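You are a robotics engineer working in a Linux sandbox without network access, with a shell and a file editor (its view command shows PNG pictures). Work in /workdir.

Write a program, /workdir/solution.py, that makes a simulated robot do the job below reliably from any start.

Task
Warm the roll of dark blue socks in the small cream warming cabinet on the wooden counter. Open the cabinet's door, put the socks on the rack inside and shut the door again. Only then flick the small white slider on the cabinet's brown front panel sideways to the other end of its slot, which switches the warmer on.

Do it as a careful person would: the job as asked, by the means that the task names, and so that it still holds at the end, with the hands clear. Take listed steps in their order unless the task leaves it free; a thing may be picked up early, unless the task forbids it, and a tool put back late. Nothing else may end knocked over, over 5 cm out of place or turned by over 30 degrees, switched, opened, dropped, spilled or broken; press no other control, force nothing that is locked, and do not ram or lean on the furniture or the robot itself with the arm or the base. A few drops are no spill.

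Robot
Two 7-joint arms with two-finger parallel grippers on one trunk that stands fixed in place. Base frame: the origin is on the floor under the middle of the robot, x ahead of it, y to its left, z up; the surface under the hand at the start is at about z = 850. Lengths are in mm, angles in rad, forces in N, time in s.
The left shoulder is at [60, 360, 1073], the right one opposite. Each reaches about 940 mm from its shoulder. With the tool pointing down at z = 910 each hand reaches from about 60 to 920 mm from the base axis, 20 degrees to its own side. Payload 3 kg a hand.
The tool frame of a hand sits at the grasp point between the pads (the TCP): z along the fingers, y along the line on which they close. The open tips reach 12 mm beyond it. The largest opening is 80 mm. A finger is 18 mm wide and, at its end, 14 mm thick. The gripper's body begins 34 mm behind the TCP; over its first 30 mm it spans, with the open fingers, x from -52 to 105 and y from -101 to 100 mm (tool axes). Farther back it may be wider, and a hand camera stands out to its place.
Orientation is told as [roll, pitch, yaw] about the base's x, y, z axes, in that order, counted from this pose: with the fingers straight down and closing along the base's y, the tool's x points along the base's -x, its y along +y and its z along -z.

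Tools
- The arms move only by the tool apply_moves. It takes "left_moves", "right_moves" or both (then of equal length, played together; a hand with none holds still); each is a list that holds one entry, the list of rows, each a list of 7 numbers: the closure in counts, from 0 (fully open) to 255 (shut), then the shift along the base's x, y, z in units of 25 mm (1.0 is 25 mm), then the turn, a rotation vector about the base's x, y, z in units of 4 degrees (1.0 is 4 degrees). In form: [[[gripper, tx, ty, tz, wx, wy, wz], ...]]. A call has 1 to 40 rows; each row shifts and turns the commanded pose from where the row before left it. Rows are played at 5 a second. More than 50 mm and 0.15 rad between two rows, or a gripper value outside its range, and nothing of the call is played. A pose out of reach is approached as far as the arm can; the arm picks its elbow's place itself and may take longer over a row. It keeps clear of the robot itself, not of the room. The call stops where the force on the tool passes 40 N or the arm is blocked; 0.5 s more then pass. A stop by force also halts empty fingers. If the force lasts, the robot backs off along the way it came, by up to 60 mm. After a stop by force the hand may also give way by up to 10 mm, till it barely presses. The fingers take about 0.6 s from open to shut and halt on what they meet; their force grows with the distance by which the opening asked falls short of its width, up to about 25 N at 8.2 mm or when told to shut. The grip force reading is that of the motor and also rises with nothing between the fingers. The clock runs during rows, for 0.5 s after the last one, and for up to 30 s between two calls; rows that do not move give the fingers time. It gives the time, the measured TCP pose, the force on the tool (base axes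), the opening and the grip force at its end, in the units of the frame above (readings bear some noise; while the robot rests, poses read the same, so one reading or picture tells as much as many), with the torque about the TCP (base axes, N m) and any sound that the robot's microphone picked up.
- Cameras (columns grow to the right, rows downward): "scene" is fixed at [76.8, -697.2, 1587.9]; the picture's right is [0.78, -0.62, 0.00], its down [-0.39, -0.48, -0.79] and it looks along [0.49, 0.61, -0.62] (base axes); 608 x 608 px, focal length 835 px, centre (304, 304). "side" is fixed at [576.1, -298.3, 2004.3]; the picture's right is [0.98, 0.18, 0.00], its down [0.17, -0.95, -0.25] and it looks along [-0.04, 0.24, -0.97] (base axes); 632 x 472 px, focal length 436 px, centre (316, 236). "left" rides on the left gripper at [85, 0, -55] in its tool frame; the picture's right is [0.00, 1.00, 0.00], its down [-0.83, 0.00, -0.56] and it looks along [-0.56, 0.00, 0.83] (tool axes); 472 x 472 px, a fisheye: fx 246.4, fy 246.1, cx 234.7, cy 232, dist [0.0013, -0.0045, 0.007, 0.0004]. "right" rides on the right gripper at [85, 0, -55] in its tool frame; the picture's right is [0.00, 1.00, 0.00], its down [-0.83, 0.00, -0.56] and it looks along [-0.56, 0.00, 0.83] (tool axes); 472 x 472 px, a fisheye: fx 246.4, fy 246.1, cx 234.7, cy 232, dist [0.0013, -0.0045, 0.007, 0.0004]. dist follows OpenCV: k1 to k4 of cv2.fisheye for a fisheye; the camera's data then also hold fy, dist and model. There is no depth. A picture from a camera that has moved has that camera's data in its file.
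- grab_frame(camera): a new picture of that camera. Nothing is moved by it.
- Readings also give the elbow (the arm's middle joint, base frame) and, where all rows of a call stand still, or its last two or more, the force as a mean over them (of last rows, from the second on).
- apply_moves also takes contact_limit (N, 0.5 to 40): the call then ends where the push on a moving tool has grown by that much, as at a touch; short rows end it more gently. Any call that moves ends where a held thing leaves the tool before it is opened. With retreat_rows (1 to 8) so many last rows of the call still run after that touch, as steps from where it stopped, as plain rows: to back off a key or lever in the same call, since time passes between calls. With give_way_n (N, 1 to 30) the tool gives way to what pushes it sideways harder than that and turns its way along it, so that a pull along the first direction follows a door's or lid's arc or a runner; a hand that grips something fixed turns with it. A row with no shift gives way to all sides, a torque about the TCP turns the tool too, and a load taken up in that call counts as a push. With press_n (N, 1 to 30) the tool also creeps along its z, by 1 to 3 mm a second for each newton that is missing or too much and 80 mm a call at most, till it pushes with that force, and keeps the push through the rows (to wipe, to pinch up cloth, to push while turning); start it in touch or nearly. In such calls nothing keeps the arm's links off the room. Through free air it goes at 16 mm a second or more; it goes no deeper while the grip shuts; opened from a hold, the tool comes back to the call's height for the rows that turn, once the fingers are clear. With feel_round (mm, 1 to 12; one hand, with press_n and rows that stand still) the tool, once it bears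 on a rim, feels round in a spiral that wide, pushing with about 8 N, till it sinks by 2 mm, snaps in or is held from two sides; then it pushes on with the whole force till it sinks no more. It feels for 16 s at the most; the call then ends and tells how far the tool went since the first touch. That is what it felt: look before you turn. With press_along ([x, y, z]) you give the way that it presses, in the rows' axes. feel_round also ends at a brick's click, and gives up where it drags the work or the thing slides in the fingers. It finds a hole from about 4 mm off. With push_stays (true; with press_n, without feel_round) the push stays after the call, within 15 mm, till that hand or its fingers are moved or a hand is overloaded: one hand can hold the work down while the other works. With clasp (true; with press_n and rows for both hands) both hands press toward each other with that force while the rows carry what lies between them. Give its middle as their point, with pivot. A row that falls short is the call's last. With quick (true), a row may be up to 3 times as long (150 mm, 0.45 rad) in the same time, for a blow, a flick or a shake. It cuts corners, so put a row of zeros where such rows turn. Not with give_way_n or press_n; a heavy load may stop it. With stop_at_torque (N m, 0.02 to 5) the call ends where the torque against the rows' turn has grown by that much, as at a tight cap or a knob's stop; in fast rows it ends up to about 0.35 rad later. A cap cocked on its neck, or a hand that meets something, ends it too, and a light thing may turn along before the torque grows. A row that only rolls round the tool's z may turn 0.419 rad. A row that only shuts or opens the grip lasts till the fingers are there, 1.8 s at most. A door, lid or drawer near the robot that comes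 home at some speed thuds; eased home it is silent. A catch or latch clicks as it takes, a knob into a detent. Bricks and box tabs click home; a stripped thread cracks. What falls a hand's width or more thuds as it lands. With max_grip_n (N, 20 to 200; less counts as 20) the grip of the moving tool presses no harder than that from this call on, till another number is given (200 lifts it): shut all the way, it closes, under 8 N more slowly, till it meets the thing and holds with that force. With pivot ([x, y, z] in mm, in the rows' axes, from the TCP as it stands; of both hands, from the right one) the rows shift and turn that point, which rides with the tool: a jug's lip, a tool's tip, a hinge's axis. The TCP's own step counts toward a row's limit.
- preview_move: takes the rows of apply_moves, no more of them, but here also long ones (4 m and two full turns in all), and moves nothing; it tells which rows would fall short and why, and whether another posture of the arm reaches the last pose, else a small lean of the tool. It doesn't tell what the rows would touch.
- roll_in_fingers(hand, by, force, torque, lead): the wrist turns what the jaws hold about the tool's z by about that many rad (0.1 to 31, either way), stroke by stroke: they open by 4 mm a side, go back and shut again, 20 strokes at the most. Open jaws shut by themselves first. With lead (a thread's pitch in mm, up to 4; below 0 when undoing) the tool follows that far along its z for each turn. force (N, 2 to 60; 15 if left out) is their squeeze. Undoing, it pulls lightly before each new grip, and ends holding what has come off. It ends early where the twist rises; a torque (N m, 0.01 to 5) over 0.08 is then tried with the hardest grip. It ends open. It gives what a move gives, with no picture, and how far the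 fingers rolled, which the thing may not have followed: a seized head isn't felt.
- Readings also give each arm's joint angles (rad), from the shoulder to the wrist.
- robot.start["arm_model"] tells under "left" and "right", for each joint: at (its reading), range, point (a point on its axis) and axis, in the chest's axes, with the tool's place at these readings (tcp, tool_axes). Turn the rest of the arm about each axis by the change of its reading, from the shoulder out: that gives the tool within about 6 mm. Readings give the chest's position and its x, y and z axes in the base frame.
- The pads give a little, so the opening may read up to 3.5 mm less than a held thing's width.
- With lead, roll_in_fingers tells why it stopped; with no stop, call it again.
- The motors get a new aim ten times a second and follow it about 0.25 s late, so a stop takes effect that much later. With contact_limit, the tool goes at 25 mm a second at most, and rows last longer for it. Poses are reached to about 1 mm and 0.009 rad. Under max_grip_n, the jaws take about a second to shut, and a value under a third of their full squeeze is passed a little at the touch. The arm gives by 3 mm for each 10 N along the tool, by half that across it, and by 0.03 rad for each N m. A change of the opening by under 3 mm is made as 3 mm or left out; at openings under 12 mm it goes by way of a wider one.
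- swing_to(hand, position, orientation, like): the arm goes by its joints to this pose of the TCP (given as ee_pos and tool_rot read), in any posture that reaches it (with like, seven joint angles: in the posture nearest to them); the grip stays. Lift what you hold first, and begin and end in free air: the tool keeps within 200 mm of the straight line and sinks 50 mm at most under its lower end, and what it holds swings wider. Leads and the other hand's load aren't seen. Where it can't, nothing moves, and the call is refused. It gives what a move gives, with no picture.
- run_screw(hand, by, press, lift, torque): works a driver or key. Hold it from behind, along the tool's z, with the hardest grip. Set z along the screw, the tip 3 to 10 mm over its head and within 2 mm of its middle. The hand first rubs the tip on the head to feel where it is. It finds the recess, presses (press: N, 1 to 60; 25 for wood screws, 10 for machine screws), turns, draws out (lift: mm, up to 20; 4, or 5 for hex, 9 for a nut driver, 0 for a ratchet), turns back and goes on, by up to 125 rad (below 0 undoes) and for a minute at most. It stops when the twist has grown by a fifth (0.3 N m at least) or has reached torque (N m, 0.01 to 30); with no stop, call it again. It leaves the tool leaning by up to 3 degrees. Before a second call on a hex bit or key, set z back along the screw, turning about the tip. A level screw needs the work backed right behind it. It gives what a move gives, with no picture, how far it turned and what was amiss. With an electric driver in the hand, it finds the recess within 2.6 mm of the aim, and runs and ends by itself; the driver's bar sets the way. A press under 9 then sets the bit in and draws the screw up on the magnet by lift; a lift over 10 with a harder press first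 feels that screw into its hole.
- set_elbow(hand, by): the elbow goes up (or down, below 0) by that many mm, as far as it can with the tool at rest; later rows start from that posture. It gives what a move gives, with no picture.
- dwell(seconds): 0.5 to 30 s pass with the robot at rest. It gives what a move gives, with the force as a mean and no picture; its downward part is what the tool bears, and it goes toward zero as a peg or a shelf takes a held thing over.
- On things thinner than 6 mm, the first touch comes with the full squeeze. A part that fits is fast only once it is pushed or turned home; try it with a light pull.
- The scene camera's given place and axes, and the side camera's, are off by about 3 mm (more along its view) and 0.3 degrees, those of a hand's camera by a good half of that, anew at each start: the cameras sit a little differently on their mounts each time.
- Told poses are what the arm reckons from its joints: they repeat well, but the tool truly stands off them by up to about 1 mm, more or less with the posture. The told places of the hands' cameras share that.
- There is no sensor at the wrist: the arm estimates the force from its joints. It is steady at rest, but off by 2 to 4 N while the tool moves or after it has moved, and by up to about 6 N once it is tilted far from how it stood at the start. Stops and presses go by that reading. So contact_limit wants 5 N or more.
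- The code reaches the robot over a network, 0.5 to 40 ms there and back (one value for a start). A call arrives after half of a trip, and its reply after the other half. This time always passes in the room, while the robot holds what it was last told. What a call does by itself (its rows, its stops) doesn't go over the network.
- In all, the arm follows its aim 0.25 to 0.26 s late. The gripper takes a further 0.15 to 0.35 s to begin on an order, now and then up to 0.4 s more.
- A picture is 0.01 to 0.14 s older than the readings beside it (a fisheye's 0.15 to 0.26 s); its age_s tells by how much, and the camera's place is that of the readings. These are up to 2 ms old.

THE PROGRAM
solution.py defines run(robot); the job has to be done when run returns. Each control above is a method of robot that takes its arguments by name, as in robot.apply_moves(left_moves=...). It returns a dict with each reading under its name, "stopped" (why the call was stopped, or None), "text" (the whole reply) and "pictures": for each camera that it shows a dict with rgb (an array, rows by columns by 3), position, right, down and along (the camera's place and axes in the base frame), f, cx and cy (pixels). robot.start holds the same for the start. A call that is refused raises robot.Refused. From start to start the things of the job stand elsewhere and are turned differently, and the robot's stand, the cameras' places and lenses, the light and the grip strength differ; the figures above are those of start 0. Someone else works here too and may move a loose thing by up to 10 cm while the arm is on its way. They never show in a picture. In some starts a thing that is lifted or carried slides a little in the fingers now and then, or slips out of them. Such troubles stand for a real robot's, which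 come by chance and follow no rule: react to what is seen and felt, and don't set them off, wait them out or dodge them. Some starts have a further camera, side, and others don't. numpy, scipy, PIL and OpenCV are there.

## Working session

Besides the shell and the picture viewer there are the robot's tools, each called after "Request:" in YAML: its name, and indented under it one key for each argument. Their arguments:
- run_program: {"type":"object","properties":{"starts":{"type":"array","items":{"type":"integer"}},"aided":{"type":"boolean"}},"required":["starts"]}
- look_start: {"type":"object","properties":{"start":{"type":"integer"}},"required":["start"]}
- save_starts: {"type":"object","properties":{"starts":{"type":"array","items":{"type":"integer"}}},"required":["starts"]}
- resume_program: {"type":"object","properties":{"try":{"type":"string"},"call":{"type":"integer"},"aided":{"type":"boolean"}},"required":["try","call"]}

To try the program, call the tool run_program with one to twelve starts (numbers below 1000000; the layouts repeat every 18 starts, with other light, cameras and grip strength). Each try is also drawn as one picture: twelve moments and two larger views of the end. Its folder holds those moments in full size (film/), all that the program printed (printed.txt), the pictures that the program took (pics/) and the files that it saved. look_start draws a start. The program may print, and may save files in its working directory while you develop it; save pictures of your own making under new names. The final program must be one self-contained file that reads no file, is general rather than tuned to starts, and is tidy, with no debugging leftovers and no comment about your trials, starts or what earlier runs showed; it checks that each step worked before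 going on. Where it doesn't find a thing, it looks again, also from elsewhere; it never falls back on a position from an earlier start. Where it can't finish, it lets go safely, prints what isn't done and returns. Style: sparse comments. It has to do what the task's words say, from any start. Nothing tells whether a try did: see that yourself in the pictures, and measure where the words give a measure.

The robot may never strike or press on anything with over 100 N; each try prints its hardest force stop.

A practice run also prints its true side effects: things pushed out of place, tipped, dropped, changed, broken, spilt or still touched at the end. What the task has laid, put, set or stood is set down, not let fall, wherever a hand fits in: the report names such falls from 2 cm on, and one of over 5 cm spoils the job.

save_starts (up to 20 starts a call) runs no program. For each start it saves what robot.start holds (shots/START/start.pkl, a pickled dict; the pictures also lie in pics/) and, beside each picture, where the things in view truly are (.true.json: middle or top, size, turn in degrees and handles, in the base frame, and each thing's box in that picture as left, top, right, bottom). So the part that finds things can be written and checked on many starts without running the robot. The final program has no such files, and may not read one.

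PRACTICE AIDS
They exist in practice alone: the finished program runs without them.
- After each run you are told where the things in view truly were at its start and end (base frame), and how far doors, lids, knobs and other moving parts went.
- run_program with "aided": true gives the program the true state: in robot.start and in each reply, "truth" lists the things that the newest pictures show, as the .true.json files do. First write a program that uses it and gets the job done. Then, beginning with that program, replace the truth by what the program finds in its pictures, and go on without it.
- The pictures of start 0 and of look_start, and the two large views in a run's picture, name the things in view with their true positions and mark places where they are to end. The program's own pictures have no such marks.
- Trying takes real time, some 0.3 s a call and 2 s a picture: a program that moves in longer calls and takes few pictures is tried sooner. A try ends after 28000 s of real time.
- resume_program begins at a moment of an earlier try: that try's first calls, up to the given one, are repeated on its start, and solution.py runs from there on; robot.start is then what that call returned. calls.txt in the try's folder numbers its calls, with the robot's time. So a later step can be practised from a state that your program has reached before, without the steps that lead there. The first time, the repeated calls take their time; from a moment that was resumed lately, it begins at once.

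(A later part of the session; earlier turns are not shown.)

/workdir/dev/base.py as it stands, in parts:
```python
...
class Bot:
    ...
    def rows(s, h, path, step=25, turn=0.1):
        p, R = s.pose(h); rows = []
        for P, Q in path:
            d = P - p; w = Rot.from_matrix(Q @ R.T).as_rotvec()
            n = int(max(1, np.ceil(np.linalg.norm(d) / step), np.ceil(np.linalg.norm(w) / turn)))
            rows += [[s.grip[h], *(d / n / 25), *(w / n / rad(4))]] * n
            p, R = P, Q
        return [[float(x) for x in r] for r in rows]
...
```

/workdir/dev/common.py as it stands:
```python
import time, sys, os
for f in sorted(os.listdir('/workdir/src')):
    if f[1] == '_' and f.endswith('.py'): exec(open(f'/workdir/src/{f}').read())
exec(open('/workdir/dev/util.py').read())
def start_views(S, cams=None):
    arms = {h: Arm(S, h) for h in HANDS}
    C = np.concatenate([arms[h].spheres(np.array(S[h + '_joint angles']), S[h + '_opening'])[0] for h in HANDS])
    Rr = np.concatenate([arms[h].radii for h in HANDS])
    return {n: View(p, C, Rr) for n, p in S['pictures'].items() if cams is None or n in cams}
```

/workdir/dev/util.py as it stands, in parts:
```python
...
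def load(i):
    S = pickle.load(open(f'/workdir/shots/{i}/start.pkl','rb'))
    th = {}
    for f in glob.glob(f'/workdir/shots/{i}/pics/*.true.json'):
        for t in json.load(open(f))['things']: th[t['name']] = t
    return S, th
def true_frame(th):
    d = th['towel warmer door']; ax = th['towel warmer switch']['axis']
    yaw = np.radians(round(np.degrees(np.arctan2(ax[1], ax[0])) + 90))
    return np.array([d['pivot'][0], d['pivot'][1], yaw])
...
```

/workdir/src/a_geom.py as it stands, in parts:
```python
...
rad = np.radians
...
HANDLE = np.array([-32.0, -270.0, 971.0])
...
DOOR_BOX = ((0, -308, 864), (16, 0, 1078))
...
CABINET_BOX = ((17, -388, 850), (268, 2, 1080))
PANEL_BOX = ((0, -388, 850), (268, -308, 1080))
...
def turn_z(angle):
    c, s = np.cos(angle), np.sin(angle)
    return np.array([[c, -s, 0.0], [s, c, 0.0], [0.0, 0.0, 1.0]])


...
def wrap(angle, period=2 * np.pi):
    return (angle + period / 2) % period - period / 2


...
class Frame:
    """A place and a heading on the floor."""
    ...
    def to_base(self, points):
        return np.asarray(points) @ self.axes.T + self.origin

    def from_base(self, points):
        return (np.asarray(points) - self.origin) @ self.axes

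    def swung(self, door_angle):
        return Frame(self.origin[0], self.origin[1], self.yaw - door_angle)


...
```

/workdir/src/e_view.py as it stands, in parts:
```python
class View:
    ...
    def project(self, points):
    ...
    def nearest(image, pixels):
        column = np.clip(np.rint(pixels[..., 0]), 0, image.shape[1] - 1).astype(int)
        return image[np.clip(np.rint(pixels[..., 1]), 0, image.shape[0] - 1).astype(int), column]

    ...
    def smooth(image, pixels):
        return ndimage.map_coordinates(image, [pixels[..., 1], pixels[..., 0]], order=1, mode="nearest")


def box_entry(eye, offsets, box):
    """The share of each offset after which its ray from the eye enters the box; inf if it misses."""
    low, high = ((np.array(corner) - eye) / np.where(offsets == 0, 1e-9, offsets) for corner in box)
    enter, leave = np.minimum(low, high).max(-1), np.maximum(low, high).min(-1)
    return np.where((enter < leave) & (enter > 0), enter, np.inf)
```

View /workdir/pics/ov.png

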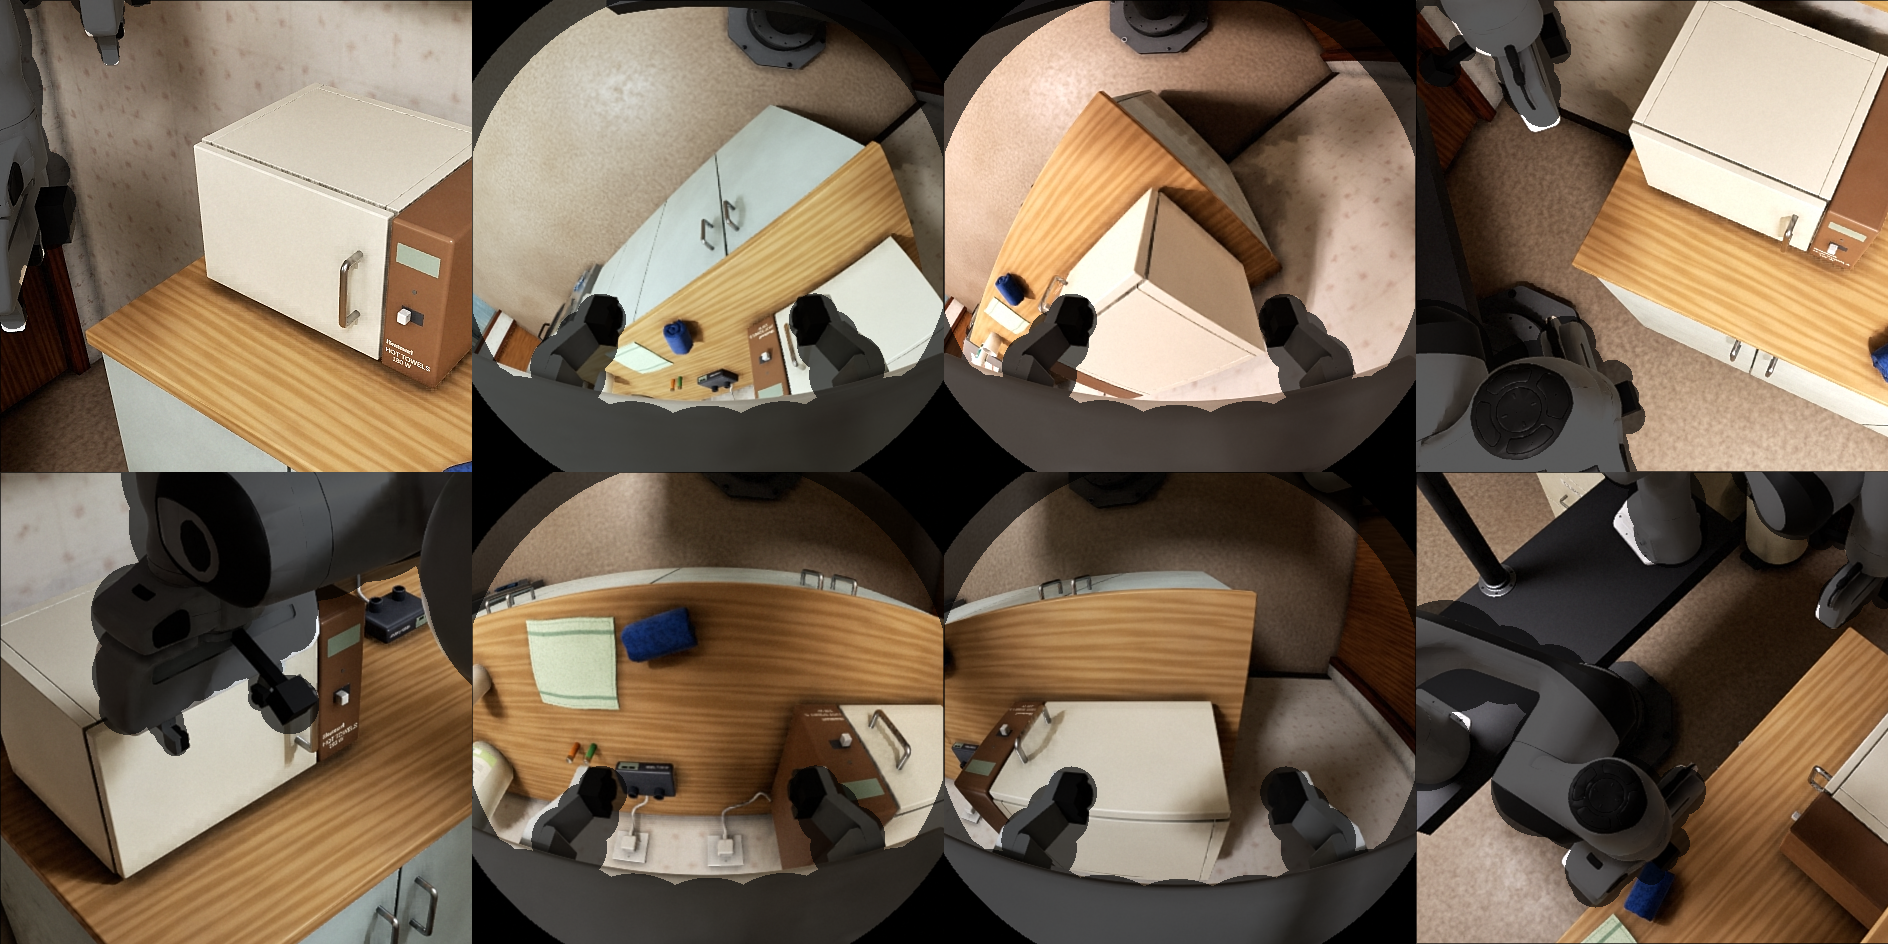

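```bash
cd /workdir; cat > src/f_cabinet.py <<'E'


def grid(*axes):
    return np.array(list(itertools.product(*axes)), float)


FRONT, TOP, RIGHT = (-1, 0, 0), (0, 0, 1), (0, -1, 0)
# Mean and spread of log(R/G), log(G/B) and log(G).
COLOURS = {"cream": ((0.06, 0.11, 5.25), (0.08, 0.08, 0.4)),
           "brown": ((0.44, 0.46, 4.05), (0.09, 0.12, 0.5)),
           "wood": ((0.31, 0.49, 4.85), (0.07, 0.08, 0.35))}
PATCHES = (("cream", FRONT, 1, grid([0], [-15, -110, -200, -295], [880, 970, 1062])),
           ("cream", TOP, 1, grid([30, 130, 240], [-15, -150, -295], [1080])),
           ("brown", FRONT, 2, grid([2], [-322, -376], [920, 995, 1066])),
           ("brown", TOP, 2, grid([15, 130, 240], [-322, -376], [1080])),
           ("brown", RIGHT, 1, grid([20, 130, 240], [-388], [880, 1060])),
           ("wood", TOP, 1, grid([-45, -160], [40, -100, -240, -380], [850])))


def locate_cabinet(views):
    """Rough places of the shut cabinet by its colours, likeliest first."""
    maps = []
    for view in views:
        features = np.dstack([view.log[..., 0] - view.log[..., 1], view.log[..., 1] - view.log[..., 2],
                              view.log[..., 1]])
        maps.append({name: view.free * (2 * np.exp(-(((features - mean) / spread) ** 2).sum(-1) / 6) - 0.8)
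                     for name, (mean, spread) in COLOURS.items()})

    def score(spots, yaw):
        axes, total = turn_z(yaw), np.zeros(len(spots))
        origins = np.c_[spots, np.zeros(len(spots))] + axes @ (0, 250, 0)
        for (view, likeness), (colour, normal, weight, points) in itertools.product(zip(views, maps), PATCHES):
            facing = ((view.eye - origins) @ axes - points[0]) @ normal > 30
            pixels = view.project(origins[facing, None] + points @ axes.T)
            total[facing] += weight * view.nearest(likeness[colour], pixels).sum(1)
        best = int(np.argmax(total))
        return total[best], spots[best], Frame(*origins[best, :2], yaw)

    spots = grid(np.arange(0, 1150, 25), np.arange(-1000, 1001, 25))
    coarse = sorted((score(spots, yaw) for yaw in rad(np.arange(-100, 101, 10))), key=lambda hit: -hit[0])
    around = grid(*[np.arange(-36, 37, 6)] * 2)
    fine = [max((score(spot + around, frame.yaw + change) for change in rad(np.arange(-6, 7, 2))),
                key=lambda hit: hit[0]) for _, spot, frame in coarse[:3]]
    return [frame for _, _, frame in sorted(fine, key=lambda hit: -hit[0])]


def edge(start, end, count, bright, normal, on_door=False, radius=0.0):
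    """Rows of: point, direction, way to the brighter side, face normal, on the door, radius of a bar."""
    along = np.subtract(end, start) / np.linalg.norm(np.subtract(end, start))
    return [(*point, *along, *bright, *normal, on_door, radius) for point in np.linspace(start, end, count)]


EDGES = np.array(
    edge((2, -326, 1052), (2, -371, 1052), 6, (0, 0, -1), FRONT)
    + edge((2, -326, 1026), (2, -371, 1026), 6, (0, 0, 1), FRONT)
    + edge((2, -321, 1031), (2, -321, 1047), 4, (0, -1, 0), FRONT)
    + edge((2, -376, 1031), (2, -376, 1047), 4, (0, 1, 0), FRONT)
    + edge((30, -308, 1080), (250, -308, 1080), 12, (0, 1, 0), TOP)
    + edge((18, -20, 1080), (18, -295, 1080), 12, (1, 0, 0), TOP)
    + edge((18, -25, 1064), (18, -280, 1064), 12, (0, 0, 1), FRONT)
    + edge((18, -25, 864), (18, -280, 864), 12, (0, 0, 1), FRONT)
    + edge((18, -293, 890), (18, -293, 1050), 10, (0, -1, 0), FRONT)
    + edge((18, -309, 890), (18, -309, 1060), 10, (0, 1, 0), FRONT)
    + edge((0, -12, 864), (0, -295, 864), 16, (0, 0, 1), FRONT, True)
    + edge((0, -306, 875), (0, -306, 1065), 12, (0, 1, 0), FRONT, True)
    + edge((0, 0, 875), (0, 0, 1065), 10, (0, -1, 0), FRONT, True)
    + edge((16, -20, 1078), (16, -295, 1078), 12, (-1, 0, 0), TOP, True)
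    + edge((-32, -270, 940), (-32, -270, 1005), 6, (0, 1, 0), FRONT, True, 5)
    + edge((-32, -270, 940), (-32, -270, 1005), 6, (0, -1, 0), FRONT, True, 5))


def place_edges(state, rows):
    """The edge rows in the base frame for state = (x, y, yaw, door angle, height error)."""
    vectors = rows[:, :12].reshape(-1, 4, 3)
    placed = np.where(rows[:, 12, None, None] > 0, vectors @ turn_z(state[2] - state[3]).T,
                      vectors @ turn_z(state[2]).T)
    placed[:, 0] += (state[0], state[1], state[4])
    return placed.transpose(1, 0, 2)


def hidden(eye, points, cabinet, door, boxes=(CABINET_BOX, PANEL_BOX)):
    solids = [(cabinet, box) for box in boxes] + [(cabinet.swung(door), DOOR_BOX)]
    return np.any([box_entry(frame.from_base(eye), (points - eye) @ frame.axes, box) < 1
                   for frame, box in solids], 0)


def match_edges(view, state, reach):
    """For each edge point in view: the step in brightness that lies within reach mm of it, if any."""
    points, along, bright, normal = place_edges(state, EDGES)
    sight = view.eye - points
    distance = np.linalg.norm(sight, axis=1)
    across = np.cross(along, sight)
    across *= (np.sign((across * bright).sum(1)) / np.linalg.norm(across, axis=1).clip(1e-9))[:, None]
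    rim = across * EDGES[:, 13:]
    pixels, tangent = view.project(points + rim), view.project(points + rim + along)
    way = view.project(points + rim + across) - pixels
    tangent = (tangent - pixels) / np.linalg.norm(tangent - pixels, axis=1).clip(1e-9)[:, None]
    way -= tangent * (way * tangent).sum(1)[:, None]
    scale = np.linalg.norm(way, axis=1).clip(1e-6)
    way /= scale[:, None]
    seen = (((sight * normal).sum(1) > 0.12 * distance) & view.nearest(view.free, pixels)
            & ~hidden(view.eye, points + 3 * normal + 3 * bright, Frame(*state[:3]), state[3]))
    offsets = np.maximum(reach * scale, 2)[:, None] * np.linspace(-1, 1, 61)
    line = pixels[:, None] + offsets[..., None] * way[:, None]
    light, dark = (np.mean([view.smooth(view.rgb[..., 2], line + side * way[:, None] + k * tangent[:, None])
                            for k in (-1, 0, 1)], 0) for side in (1, -1))
    step = (light - dark) * view.nearest(view.free, line)
    best = np.argmax(step * (1 - 0.5 * np.linspace(-1, 1, 61) ** 2), 1)
    pick = np.arange(len(points)), best
    found = seen & (step[pick] > 6 + 0.08 * light[pick]) & (best > 0) & (best < 60)
    noise = (0.6 if view.fisheye else 1.5) + distance / 300
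    return seen, found, rim, line[pick], way / scale[:, None], noise


def fit_cabinet(views, cabinet, door, door_spread, reaches=(14, 8, 4, 3)):
    """Fit the cabinet's edges to the pictures: its frame, the door's angle and how many edge points agree."""
    prior = np.array([*cabinet.origin[:2], cabinet.yaw, door, 0.0])
    spread, state = np.array([reaches[0], reaches[0], reaches[0] / 400, door_spread, 1.0]), prior
    for reach in reaches:
        matches = [match_edges(view, state, reach) for view in views]

        def misses(trial):
            points = place_edges(trial, EDGES)[0]
            return np.concatenate([((view.project(points + rim) - target) * way).sum(1)[found] / noise[found]
                                   for view, (_, found, rim, target, way, noise) in zip(views, matches)])

        def residuals(change):
            miss = misses(prior + change * spread)
            return np.r_[miss / np.sqrt(np.hypot(1, miss * 4 / reach)) / 2, change]

        state = prior + spread * optimize.least_squares(residuals, (state - prior) / spread, max_nfev=15).x
    agreeing = int((np.abs(misses(state)) < 1.5).sum())
    return Frame(*state[:3]), state[3], agreeing, agreeing / max(1, sum(match[0].sum() for match in matches))
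E
cat > dev/t9.py <<'E'
exec(open('/workdir/dev/common.py').read())
cams=sys.argv[3].split(',') if len(sys.argv)>3 else None
def err(f,cab): return np.r_[cab.from_base(f.to_base(HANDLE))[:2]-HANDLE[:2],np.degrees(wrap(f.yaw-cab.yaw))].round(1)
for i in range(int(sys.argv[1]),int(sys.argv[2])):
    S,th=load(i); cab=Frame(*true_frame(th)); t=time.time(); V=list(start_views(S,cams).values())
    fs=locate_cabinet(V); t1=time.time()
    r=[fit_cabinet(V,f,0,1e-4,(25,14,8,4,3)) for f in fs]
    b=max(r,key=lambda x:x[2])
    print(i,err(fs[0],cab),err(b[0],cab),[(x[2],round(float(x[3]),2)) for x in r],'%.1f %.1f'%(t1-t,time.time()-t1),flush=True)
E
export OMP_NUM_THREADS=1; (python3 dev/t9.py 0 18 > /tmp/a.txt & python3 dev/t9.py 18 36 left,right,scene > /tmp/b.txt; wait); cat /tmp/a.txt /tmp/b.txt
```

```text
0 [-1.  5.  0.] [-0.9  1.9 -0.2] [(291, 0.84), (291, 0.84), (101, 0.34)] 2.2 0.7
1 [10.3  9.4 -1. ] [-2.3  0.2 -0.3] [(230, 0.67), (230, 0.67), (198, 0.58)] 2.1 0.7
2 [ 1.1  1.7 -1. ] [-0.  -0.  -0.3] [(358, 0.89), (362, 0.9), (126, 0.33)] 2.1 0.7
3 [0. 6. 0.] [ 0.1  2.  -0.2] [(357, 0.95), (357, 0.95), (357, 0.95)] 2.1 0.7
4 [10.3  0.5  1. ] [-1.1 -1.7 -0. ] [(285, 0.86), (285, 0.86), (278, 0.83)] 1.7 0.6
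5 [ -7.3 -34.7  -4. ] [-4.1 -5.5 -0.6] [(184, 0.6), (183, 0.6), (79, 0.25)] 2.1 0.8
6 [ 5. -6.  0.] [ 2.  -0.8 -0.4] [(216, 0.86), (216, 0.86), (217, 0.86)] 1.8 0.7
7 [-1. 11.  0.] [-1.8  0.5 -0.4] [(246, 0.83), (243, 0.82), (72, 0.24)] 2.0 0.7
8 [ 6. -7.  0.] [-1.2 -0.2 -0.3] [(331, 0.9), (325, 0.88), (332, 0.9)] 2.1 0.6
9 [-1.  0.  0.] [-0.6  2.7 -0.4] [(322, 0.86), (323, 0.87), (321, 0.86)] 2.1 0.6
10 [-0.7  7.1 -2. ] [-2.6 -0.8 -0.2] [(360, 0.97), (360, 0.97), (357, 0.96)] 2.0 0.6
11 [-1. -1.  0.] [-1.3 -1.5 -0.2] [(312, 0.93), (312, 0.93), (299, 0.9)] 2.0 0.7
12 [28.7  8.3 -4. ] [-0.7 -1.5 -0. ] [(244, 0.79), (244, 0.79), (245, 0.79)] 2.0 0.7
13 [-1.8  7.3 -1. ] [-0.4 -0.8 -0.3] [(247, 0.87), (247, 0.87), (86, 0.3)] 2.1 0.6
14 [18.7 -8.1  2. ] [-0.1 -0.4 -0.8] [(185, 0.71), (69, 0.27), (37, 0.21)] 1.8 0.8
15 [-1. -7.  0.] [-2.2 -0.6 -0.3] [(256, 0.84), (254, 0.83), (16, 0.09)] 1.5 0.6
16 [6. 6. 0.] [-0.4 -1.4 -0.5] [(265, 0.88), (265, 0.88), (268, 0.89)] 1.7 0.4
17 [32.9 -3.3 -1. ] [14.7 -7.9  2.2] [(119, 0.39), (104, 0.33), (73, 0.24)] 1.3 0.8
18 [6. 5. 0.] [-4.  -3.7 -0.2] [(197, 0.74), (197, 0.74), (198, 0.74)] 1.7 0.6
19 [ 6.7 -4.4  1. ] [-0.1 -2.6 -0.9] [(236, 0.82), (236, 0.82), (193, 0.67)] 1.7 0.5
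20 [-6.7 -7.5 -1. ] [-3.  -1.8 -0.4] [(235, 0.94), (235, 0.94), (235, 0.94)] 1.6 0.5
21 [-1. -2.  0.] [-0.3 -2.3 -0.1] [(172, 0.91), (171, 0.91), (34, 0.18)] 1.5 0.7
22 [ 29.4 -10.8   5. ] [-1.6 -1.7  0.2] [(155, 0.86), (60, 0.33), (13, 0.08)] 1.6 0.7
23 [ 0. -1.  0.] [ 0.1 -1.7 -0.2] [(223, 0.93), (223, 0.93), (222, 0.93)] 1.7 0.6
24 [-1. -7.  0.] [-2.3 -3.4 -0.5] [(205, 0.9), (206, 0.9), (209, 0.89)] 1.6 0.5
25 [ 0. -1.  0.] [-1.  -2.4 -0.7] [(244, 0.91), (244, 0.91), (247, 0.93)] 1.6 0.4
26 [-7.  6.  0.] [-2.6 -0.6 -0.3] [(211, 0.91), (212, 0.91), (210, 0.91)] 1.5 0.5
27 [6. 0. 0.] [ 0.8  0.3 -0.1] [(258, 0.94), (257, 0.93), (258, 0.94)] 1.6 0.6
28 [-1. -7.  0.] [-2.3 -2.1 -0.4] [(171, 0.78), (173, 0.79), (171, 0.78)] 1.8 0.5
29 [-1.  0.  0.] [-1.8 -1.7 -0.6] [(185, 0.93), (189, 0.95), (184, 0.92)] 1.8 0.5
30 [ 4.3 -4.9 -2. ] [-2.9 -2.2 -0.4] [(164, 0.77), (164, 0.77), (93, 0.44)] 1.5 0.6
31 [-6.   2.1 -3. ] [-3.8 -1.6  0.3] [(152, 0.75), (152, 0.75), (152, 0.75)] 1.5 0.5
32 [-7. -1.  0.] [-5.2 -1.4 -0.6] [(231, 0.89), (231, 0.89), (230, 0.89)] 1.7 0.5
33 [ 5.3  7.1 -2. ] [ 0.2 -0.6 -0.2] [(190, 0.97), (190, 0.97), (190, 0.97)] 1.5 0.5
34 [6. 6. 0.] [-1.4  0.3  0.2] [(202, 0.73), (199, 0.72), (207, 0.75)] 1.5 0.5
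35 [ 1.8 -0.9  1. ] [-2.9 -4.1 -0.3] [(182, 0.97), (182, 0.97), (82, 0.34)] 1.6 0.6
```

```bash
cd /workdir && ls -la . src dev && wc -l src/*.py && cat src/a_geom.py
```

```text
.:
total 68
drwxr-xr-x  8 agent agent  4096 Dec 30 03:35 .
drwxr-xr-x 22 root  root   4096 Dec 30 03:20 ..
drwxr-xr-x  2 agent agent  4096 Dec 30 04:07 dev
-rw-r--r--  1 agent agent   385 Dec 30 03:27 mont.py
drwxr-xr-x  2 agent agent  4096 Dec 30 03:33 pics
drwxr-xr-x  5 agent agent  4096 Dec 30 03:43 runs
drwxr-xr-x 56 agent agent  4096 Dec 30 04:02 shots
-rw-r--r--  1 agent agent 26995 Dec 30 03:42 solution.py
drwxr-xr-x  2 agent agent  4096 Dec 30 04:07 src
drwxr-xr-x  3 agent agent  4096 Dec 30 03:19 start0
-rw-r--r--  1 agent agent   995 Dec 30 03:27 summ.py

dev:
total 80
drwxr-xr-x 2 agent agent 4096 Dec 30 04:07 .
drwxr-xr-x 8 agent agent 4096 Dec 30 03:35 ..
-rw-r--r-- 1 agent agent 2384 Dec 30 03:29 base.py
-rw-r--r-- 1 agent agent  661 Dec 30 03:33 body.py
-rw-r--r-- 1 agent agent  524 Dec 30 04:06 common.py
-rw-r--r-- 1 agent agent 1618 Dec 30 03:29 e1.py
-rw-r--r-- 1 agent agent 1798 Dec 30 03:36 e2.py
-rw-r--r-- 1 agent agent 3138 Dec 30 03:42 e3.py
-rw-r--r-- 1 agent agent 1377 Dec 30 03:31 kin.py
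-rw-r--r-- 1 agent agent  262 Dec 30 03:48 show.py
-rw-r--r-- 1 agent agent 1715 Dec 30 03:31 t1.py
-rw-r--r-- 1 agent agent 1201 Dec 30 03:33 t2.py
-rw-r--r-- 1 agent agent 1482 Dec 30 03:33 t3.py
-rw-r--r-- 1 agent agent  765 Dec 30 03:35 t4.py
-rw-r--r-- 1 agent agent  604 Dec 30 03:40 t5.py
-rw-r--r-- 1 agent agent 1299 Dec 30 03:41 t6.py
-rw-r--r-- 1 agent agent  878 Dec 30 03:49 t7.py
-rw-r--r-- 1 agent agent 1922 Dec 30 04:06 t8.py
-rw-r--r-- 1 agent agent  627 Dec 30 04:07 t9.py
-rw-r--r-- 1 agent agent 3296 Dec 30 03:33 util.py

src:
total 56
drwxr-xr-x 2 agent agent 4096 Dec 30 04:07 .
drwxr-xr-x 8 agent agent 4096 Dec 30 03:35 ..
-rw-r--r-- 1 agent agent 7960 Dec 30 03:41 a_geom.py
-rw-r--r-- 1 agent agent 5501 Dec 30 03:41 b_plan.py
-rw-r--r-- 1 agent agent 4958 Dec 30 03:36 c_route.py
-rw-r--r-- 1 agent agent 4307 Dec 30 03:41 d_paths.py
-rw-r--r-- 1 agent agent 1131 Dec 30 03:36 dev.py
-rw-r--r-- 1 agent agent 3004 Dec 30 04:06 e_view.py
-rw-r--r-- 1 agent agent 7484 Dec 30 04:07 f_cabinet.py
  169 src/a_geom.py
   99 src/b_plan.py
  107 src/c_route.py
   81 src/d_paths.py
   19 src/dev.py
   63 src/e_view.py
  133 src/f_cabinet.py
  671 total
"""Put the blue socks in the warming cabinet, shut its door and switch it on.

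Cabinet frame: origin on the floor under the door's hinge, x into the cabinet, y to its left.
Lengths are in mm. Moves are planned on a sphere model of the arms against a box model of the room.
"""
import itertools

import cv2
import numpy as np
from scipy import ndimage, optimize
from scipy.spatial.transform import Rotation

HANDS = ("left", "right")
UP = np.array([0.0, 0.0, 1.0])
TOOL_DOWN = np.diag([-1.0, 1.0, -1.0])
rad = np.radians

COUNTER_Z, COUNTER_EDGE, RACK_Z = 850.0, -182.0, 878.0
HANDLE = np.array([-32.0, -270.0, 971.0])
SLIDER = np.array([-8.0, -341.0, 960.0])
SLIDER_TRAVEL, KNOB_WIDTH = 14.0, 14.0
SOCKS_BOX = ((-46, -30, 850), (46, 30, 909))
SOCKS_Z = 880.0
DOOR_BOX = ((0, -308, 864), (16, 0, 1078))
HANDLE_BOX = ((-37, -275, 918), (0, -265, 1024))
SLIDER_BOX = ((-16, -363, 950), (0, -333, 970))
COUNTER_BOX = ((COUNTER_EDGE, -2500, 0), (400, 65, COUNTER_Z))
CABINET_BOX = ((17, -388, 850), (268, 2, 1080))
PANEL_BOX = ((0, -388, 850), (268, -308, 1080))
SHELL_BOXES = (((17, -308, 850), (268, 2, RACK_Z)), ((17, -308, 1064), (268, 2, 1080)),
               ((17, -14, 850), (268, 2, 1080)), ((17, -308, 850), (268, -292, 1080)),
               ((248, -308, 850), (268, 2, 1080)))
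SURROUNDINGS = (((350, -2500, 0), (900, 1500, 2500)),
                ((-2000, 830, 0), (900, 1500, 2500)),
                ((110, -2500, 1325), (400, 80, 2200)),
                ((-170, -2500, 850), (400, -920, 1180)),
                ((80, -920, 850), (400, -590, 902)))


def turn_z(angle):
    c, s = np.cos(angle), np.sin(angle)
    return np.array([[c, -s, 0.0], [s, c, 0.0], [0.0, 0.0, 1.0]])


def aim(yaw, tilt, camera_up=False, lean=0.0):
    """Tool axes with the fingers raised by tilt from straight down toward the heading yaw."""
    axes = turn_z(yaw) @ Rotation.from_euler("yx", [-tilt, lean]).as_matrix() @ TOOL_DOWN
    return axes @ turn_z(np.pi) if camera_up else axes


def rotation_between(start, end):
    return Rotation.from_matrix(end @ np.swapaxes(start, -1, -2)).as_rotvec()


def wrap(angle, period=2 * np.pi):
    return (angle + period / 2) % period - period / 2


def box_distance(points, box):
    low, high = np.array(box, np.float32)
    gap = np.abs(points - (low + high) / 2) - (high - low) / 2
    x, y, z = gap[..., 0], gap[..., 1], gap[..., 2]
    outside = np.sqrt(np.maximum(x, 0) ** 2 + np.maximum(y, 0) ** 2 + np.maximum(z, 0) ** 2)
    return outside + np.minimum(np.maximum(np.maximum(x, y), z), 0)


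def rod(start, end, radius, count):
    return [(*p, radius) for p in np.linspace(start, end, count)]


class Frame:
    """A place and a heading on the floor."""

    def __init__(self, x, y, yaw):
        self.origin, self.yaw, self.axes = np.array([x, y, 0.0]), yaw, turn_z(yaw)

    def to_base(self, points):
        return np.asarray(points) @ self.axes.T + self.origin

    def from_base(self, points):
        return (np.asarray(points) - self.origin) @ self.axes

    def swung(self, door_angle):
        return Frame(self.origin[0], self.origin[1], self.yaw - door_angle)


class Arm:
    """Batched kinematics of one arm, and the spheres that cover it."""

    # Right arm at zero readings, from its shoulder; the left arm is its mirror image.
    LINKS = (rod((0, 0, -290), (0, 0, -200), 85, 2),
             rod((0, 0, -110), (0, -60, 0), 64, 3),
             rod((0, 65, 0), (0, 0, 170), 64, 4),
             [(5, 5, 240, 64)] + rod((82, 20, 316), (82, 60, 316), 58, 2),
             rod((82, -60, 316), (0, 0, 415), 62, 3),
             rod((0, 0, 460), (0, 65, 550), 56, 3) + rod((0, 85, 600), (0, 92, 650), 40, 2)
             + rod((0, 35, 700), (0, 80, 700), 54, 2),
             [(0, -5, 700, 52), (-45, 0, 700, 52)] + rod((-88, 0, 660), (-88, 0, 735), 50, 3))
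    HAND = ([(0, 0, -122, 45), (0, 0, -155, 46), (0, -58, -122, 35), (92, 0, -64, 20), (58, 0, -83, 12)]
            + rod((0, -84, -53), (0, 84, -53), 19, 9) + rod((0, -73, -78), (0, 73, -78), 29, 6)
            + rod((-38, -22, -63), (-38, 22, -63), 15, 3) + rod((-38, -22, -90), (-38, 22, -90), 15, 3))
    FINGER = ((0, 6, 3.5, 9), (0, 9, -9, 11), (0, 13, -24, 13))

    def __init__(self, start, hand):
        model, chest = start["arm_model"][hand], np.array(start["chest position"], float)
        axes = np.array(start["chest axes"], float).T
        self.at = np.array(model["at"])
        self.low, self.high = np.array(model["range"]).T
        self.points = np.array(model["point"]) @ axes.T + chest
        self.axes = np.array(model["axis"]) @ axes.T
        self.axes /= np.linalg.norm(self.axes, axis=1)[:, None]
        self.tcp = axes @ model["tcp"] + chest
        self.tool = Rotation.from_matrix(axes @ np.array(model["tool_axes"]).T).as_matrix()
        self.cross = np.array([np.cross(np.eye(3), axis) for axis in self.axes])
        self.mirror = np.array([1, 1 if hand == "right" else -1, 1])
        turns, shifts = self.chain(np.zeros(7))
        self.links = [(np.array(link)[:, :3] * self.mirror + self.points[0] - shifts[j, 0]) @ turns[j, 0]
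                      for j, link in enumerate(self.LINKS)]
        balls = [*self.LINKS, self.HAND, self.FINGER * 2]
        self.radii = np.array([ball[3] for link in balls for ball in link], np.float32)
        self.link_of = np.array([j for j, link in enumerate(balls) for _ in link])

    def chain(self, joints):
        change = (np.atleast_2d(joints) - self.at).T[..., None, None]
        cross = self.cross[:, None]
        steps = np.eye(3) + np.sin(change) * cross + (1 - np.cos(change)) * (cross @ cross)
        turns, shifts = np.zeros((8, change.shape[1], 3, 3)), np.zeros((8, change.shape[1], 3))
        turns[0] = np.eye(3)
        for j in range(7):
            turns[j + 1] = turns[j] @ steps[j]
            shifts[j + 1] = shifts[j] + (turns[j] - turns[j + 1]) @ self.points[j]
        return turns, shifts

    def pose(self, joints):
        turns, shifts = self.chain(joints)
        return turns[7] @ self.tcp + shifts[7], turns[7] @ self.tool

    def spheres(self, joints, opening):
        turns, shifts = self.chain(joints)
        finger = np.array(self.FINGER)[:, :3] + (0, opening / 2, 0)
        hand = np.vstack([np.array(self.HAND)[:, :3] * self.mirror, finger, finger * (1, -1, 1)])
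        parts = [*self.links, hand @ self.tool.T + self.tcp]
        return np.concatenate([part @ turns[j].transpose(0, 2, 1) + shifts[j][:, None]
                               for j, part in enumerate(parts)], 1).astype(np.float32)

    def step(self, joints, place, axes, damping):
        """One least-squares step toward the poses; also the error before it and the Jacobian."""
        turns, shifts = self.chain(joints)
        tcp = turns[7] @ self.tcp + shifts[7]
        spin = np.einsum("jnab,jb->nja", turns[:7], self.axes)
        pivot = np.einsum("jnab,jb->nja", turns[:7], self.points) + shifts[:7].transpose(1, 0, 2)
        jacobian = np.concatenate([np.cross(spin, tcp[:, None] - pivot) / 300, spin], 2)
        error = np.hstack([(place - tcp) / 300, rotation_between(turns[7] @ self.tool, axes)])
        gram = jacobian.transpose(0, 2, 1) @ jacobian
        change = (jacobian @ np.linalg.solve(gram + damping * np.eye(6), error[..., None]))[..., 0]
        change /= np.maximum(1, np.abs(change).max(1) / 0.5)[:, None]
        return np.clip(joints + change, self.low, self.high), np.linalg.norm(error, axis=1), gram

    def solve(self, joints, place, axes):
        joints, solved = joints.copy(), np.zeros(len(joints), bool)
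        for damping in np.geomspace(0.05, 1e-4, 22):
            busy = np.flatnonzero(~solved)
            if len(busy):
                joints[busy], error, _ = self.step(joints[busy], place[busy], axes[busy], damping)
                solved[busy] = error < 2e-3
        return joints, solved

    def limit_margin(self, joints):
        return np.minimum(joints - self.low, self.high - joints).min(-1)
```

```bash
cd /workdir && cat src/b_plan.py src/c_route.py
```

```text
class Room:
    """What one arm has to keep clear of."""

    def __init__(self, arm, cabinet, other_arm=None, loose=(), hollow=False):
        self.arm, self.cabinet, self.other_arm, self.loose = arm, cabinet, other_arm, loose
        self.near = (COUNTER_BOX, PANEL_BOX) + (SHELL_BOXES if hollow else (CABINET_BOX,))
        self.moving = arm.link_of >= 3
        self.hand = arm.link_of[self.moving] >= 7
        self.finger = arm.link_of[self.moving] == 8

    def clearance(self, joints, opening, door, touch=None):
        """The least gap left by each posture. The hand's place is known best, so its gaps count double."""
        arm = self.arm
        every = arm.spheres(joints, opening)
        centres, radii = every[:, self.moving], arm.radii[self.moving]
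        local = self.cabinet.from_base(centres).astype(np.float32)
        c, s = (f(np.reshape(door, (-1, 1))).astype(np.float32) for f in (np.cos, np.sin))
        x, y, z = local[..., 0], local[..., 1], local[..., 2]
        on_door = np.stack([c * x - s * y, s * x + c * y, z], -1)
        gaps = [box_distance(local, box) for box in self.near] + [box_distance(on_door, DOOR_BOX)]
        for name, points, box in (("handle", on_door, HANDLE_BOX), ("slider", local, SLIDER_BOX)):
            gaps.append(box_distance(points, box) + 100 * (self.finger & (touch == name)))
        gaps += [box_distance(frame.from_base(centres), box) for frame, box in self.loose]
        gap = (np.min(gaps, 0) - radii) * np.where(self.hand, 2, 1)
        if touch:
            gap[:, self.finger] += 20
        far = [box_distance(local, box) for box in SURROUNDINGS]
        far += [box_distance(centres, ((-250, -510, 0), (180, 510, 745))),
                box_distance(centres, ((-1500, -60, 0), (-110, 60, 2000))),
                box_distance(centres, ((-1500, -1500, 0), (-200, 1500, 1150)))]
        gap = np.minimum(gap, np.min(far, 0) - radii - 10 * ~self.hand).min(1)
        base, outer = arm.link_of <= 2, arm.link_of >= 6
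        gap = np.minimum(gap, self.apart(every[:, outer], arm.radii[outer], every[:, base], arm.radii[base]) - 15)
        forearm, hand = arm.link_of == 5, arm.link_of == 7
        gap = np.minimum(gap, self.apart(every[:, hand][:, 2:], arm.radii[hand][2:],
                                         every[:, forearm], arm.radii[forearm]) + 15)
        if self.other_arm is not None:
            gap = np.minimum(gap, self.apart(centres, radii, self.other_arm, arm.radii) - 35)
        return gap

    @staticmethod
    def apart(a, a_radii, b, b_radii):
        square = (a ** 2).sum(-1)[..., None] + (b ** 2).sum(-1)[:, None] - 2 * a @ b.transpose(0, 2, 1)
        return (np.sqrt(np.maximum(square, 0)) - a_radii[:, None] - b_radii).min((1, 2))


class Plan:
    def __init__(self, hand, option, path, joints, quality):
        self.hand, self.option, self.path, self.joints, self.quality = hand, option, path, joints, quality


def track(room, joints, paths, which, touch=None, floor=0.0):
    """Follow paths[which] from the given postures as the controller would, and rate each try.

    A path is a list of (place, axes, opening, door angle). A rating of 1 leaves ample room to
    obstacles, joint limits and singular postures; at 0 one of them is met.
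    """
    arm = room.arm
    places, axes, _, doors = (np.array([[point[k] for point in path] for path in paths]) for k in range(4))
    history = np.zeros((len(joints), places.shape[1], 7))
    quality, joints = np.full(len(joints), 1.5), joints.copy()
    for k in range(places.shape[1]):
        live = np.flatnonzero(quality > floor)
        if not len(live):
            break
        now, path = joints[live], which[live]
        for _ in range(3):
            now, error, gram = arm.step(now, places[path, k], axes[path, k], 1e-4)
        agility = np.sqrt(np.maximum(np.linalg.eigvalsh(gram)[:, 0], 0))
        gap = room.clearance(now, paths[0][k][2], doors[path, k], touch)
        rating = np.min([gap / 25, (arm.limit_margin(now) - 0.03) / 0.25, (agility - 0.06) / 0.14], 0)
        quality[live] = np.minimum(quality[live], np.where(error < 5e-3, rating, -1))
        joints[live] = history[live, k] = now
    return history, quality


def search(room, hand, options, make_path, current, rng, touch=None, tries=3000):
    """Plans for the options' paths, each from some posture that reaches its start, best first."""
    arm, paths = room.arm, [make_path(option) for option in options]
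    which = np.arange(max(tries, len(paths))) % len(paths)
    seeds = rng.uniform(arm.low + 0.3, arm.high - 0.3, (len(which), 7))
    near = rng.random(len(which)) < 0.25
    seeds[near] = np.clip(current + rng.normal(0, 0.4, (near.sum(), 7)), arm.low, arm.high)
    places, axes = (np.array([path[0][k] for path in paths]) for k in (0, 1))
    plans = []
    for _ in range(2):
        joints, solved = arm.solve(seeds, places[which], axes[which])
        which = which[solved]
        history, quality = track(room, joints[solved], paths, which, touch)
        plans += [Plan(hand, options[which[i]], paths[which[i]], history[i], quality[i])
                  for i in np.flatnonzero(quality > 0)]
        best = np.argsort(-quality)[:40].repeat(tries // 160)
        if not len(best):
            break
        which = which[best]
        seeds = np.clip(history[best, 0] + rng.normal(0, 0.3, (len(best), 7)), arm.low, arm.high)
    return sorted(plans, key=lambda plan: 0.03 * np.linalg.norm(plan.joints[0] - current) - min(plan.quality, 1))


def route(room, start, goal, opening, door, rng, margin=35.0):
    """Postures that lead from start to goal by straight moves of the joints, or None."""
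    ends = np.array([start, goal])
    end_gaps = room.clearance(ends, opening, door)

    def free_share(a, b):
        line = np.linspace(a, b, int(np.abs(b - a).max() / 0.04) + 2)
        away = np.linalg.norm(line[:, None] - ends, axis=2)
        needed = np.minimum(margin, (end_gaps - 4 + 25 * away).min(1))
        blocked = np.flatnonzero(room.clearance(line, opening, door) < needed)
        return 1.0 if not len(blocked) else max(0, blocked[0] - 2) / (len(line) - 1)

    def grow(tree, target):
        near = tree[int(np.argmin([np.linalg.norm(node[-1] - target) for node in tree]))]
        share = free_share(near[-1], target)
        if share == 0:
            return None, False
        tree.append(near + [near[-1] + share * (target - near[-1])])
        return tree[-1], share == 1

    if free_share(start, goal) == 1:
        return [start, goal]
    trees, low, high = ([[start]], [[goal]]), room.arm.low + 0.15, room.arm.high - 0.15
    for turn in range(1500):
        side = turn % 2
        around = ends[side] + rng.uniform(0, 0.6) * (ends[1 - side] - ends[side])
        branch, _ = grow(trees[side], np.clip(rng.normal(around, 0.25 + turn / 600), low, high))
        other, joined = grow(trees[1 - side], branch[-1]) if branch else (None, False)
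        if joined:
            way = (branch + other[-2::-1])[::1 - 2 * side]
            short = [0]
            while short[-1] < len(way) - 1:
                short.append(next(k for k in range(len(way) - 1, short[-1], -1)
                                  if k == short[-1] + 1 or free_share(way[short[-1]], way[k]) == 1))
            return [way[k] for k in short]
    return None


class Unfinished(Exception):
    """A step of the job could not be done."""


class Body:
    """The robot's controls in terms of poses and postures."""

    def __init__(self, robot):
        self.robot, self.state = robot, robot.start
        self.arms = {hand: Arm(robot.start, hand) for hand in HANDS}
        self.closure = dict.fromkeys(HANDS, 0)

    def pose(self, hand):
        axes = Rotation.from_euler("xyz", self.state[hand + "_tool_rot"]).as_matrix() @ TOOL_DOWN
        return np.array(self.state[hand + "_ee_pos"], float), axes

    def joints(self, hand):
        return np.array(self.state[hand + "_joint angles"], float)

    def force(self, hand):
        return np.array(self.state[hand + "_contact_force"], float)

    def opening(self, hand):
        return float(self.state[hand + "_opening"])

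    def play(self, hand, rows, **options):
        self.state = self.robot.apply_moves(**{hand + "_moves": [np.array(rows, float).tolist()]}, **options)
        trace(self, hand, 'play%d' % len(rows))  # DEV
        return self.state["stopped"]

    def jaws(self, hand, opening):
        self.closure[hand] = round(255 * (1 - opening / 80))
        self.play(hand, [[self.closure[hand], 0, 0, 0, 0, 0, 0]] * 2)

    def move(self, hand, poses, stride=25.0, **options):
        """Go through the poses; True if the last one was reached without a stop."""
        place, axes = self.pose(hand)
        rows = []
        for next_place, next_axes, *_ in poses:
            shift, turn = next_place - place, rotation_between(axes, next_axes)
            count = int(max(np.linalg.norm(shift), 250 * np.linalg.norm(turn)) / stride) + 1
            rows += [[self.closure[hand], *(shift / count / 25), *(turn / count / rad(4))]] * count
            place, axes = next_place, next_axes
        for first in range(0, len(rows), 40):
            if self.play(hand, rows[first:first + 40], **options):
                return False
        return np.linalg.norm(self.pose(hand)[0] - place) < 8

    def swing(self, hand, way):
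        """Take the arm through the postures in short swings; True if it got there."""
        for start, end in zip(way, way[1:]):
            for joints in np.linspace(start, end, int(np.abs(end - start).max() / 0.6) + 2)[1:]:
                place, axes = self.arms[hand].pose(joints)
                orientation = Rotation.from_matrix(axes[0] @ TOOL_DOWN).as_euler("xyz")
                try:
                    self.state = self.robot.swing_to(hand=hand, position=place[0].tolist(),
                                                     orientation=orientation.tolist(), like=joints.tolist())
                except self.robot.Refused as refusal:
                    print('refused', refusal, joints.round(2))  # DEV
                    return False
                trace(self, hand, 'swing %.2f' % np.abs(self.joints(hand) - joints).max())  # DEV
                if self.state["stopped"] or np.abs(self.joints(hand) - joints).max() > 0.25:
                    return False
        return True

    def picture(self, camera):
        return self.robot.grab_frame(camera=camera)["pictures"][camera]
```

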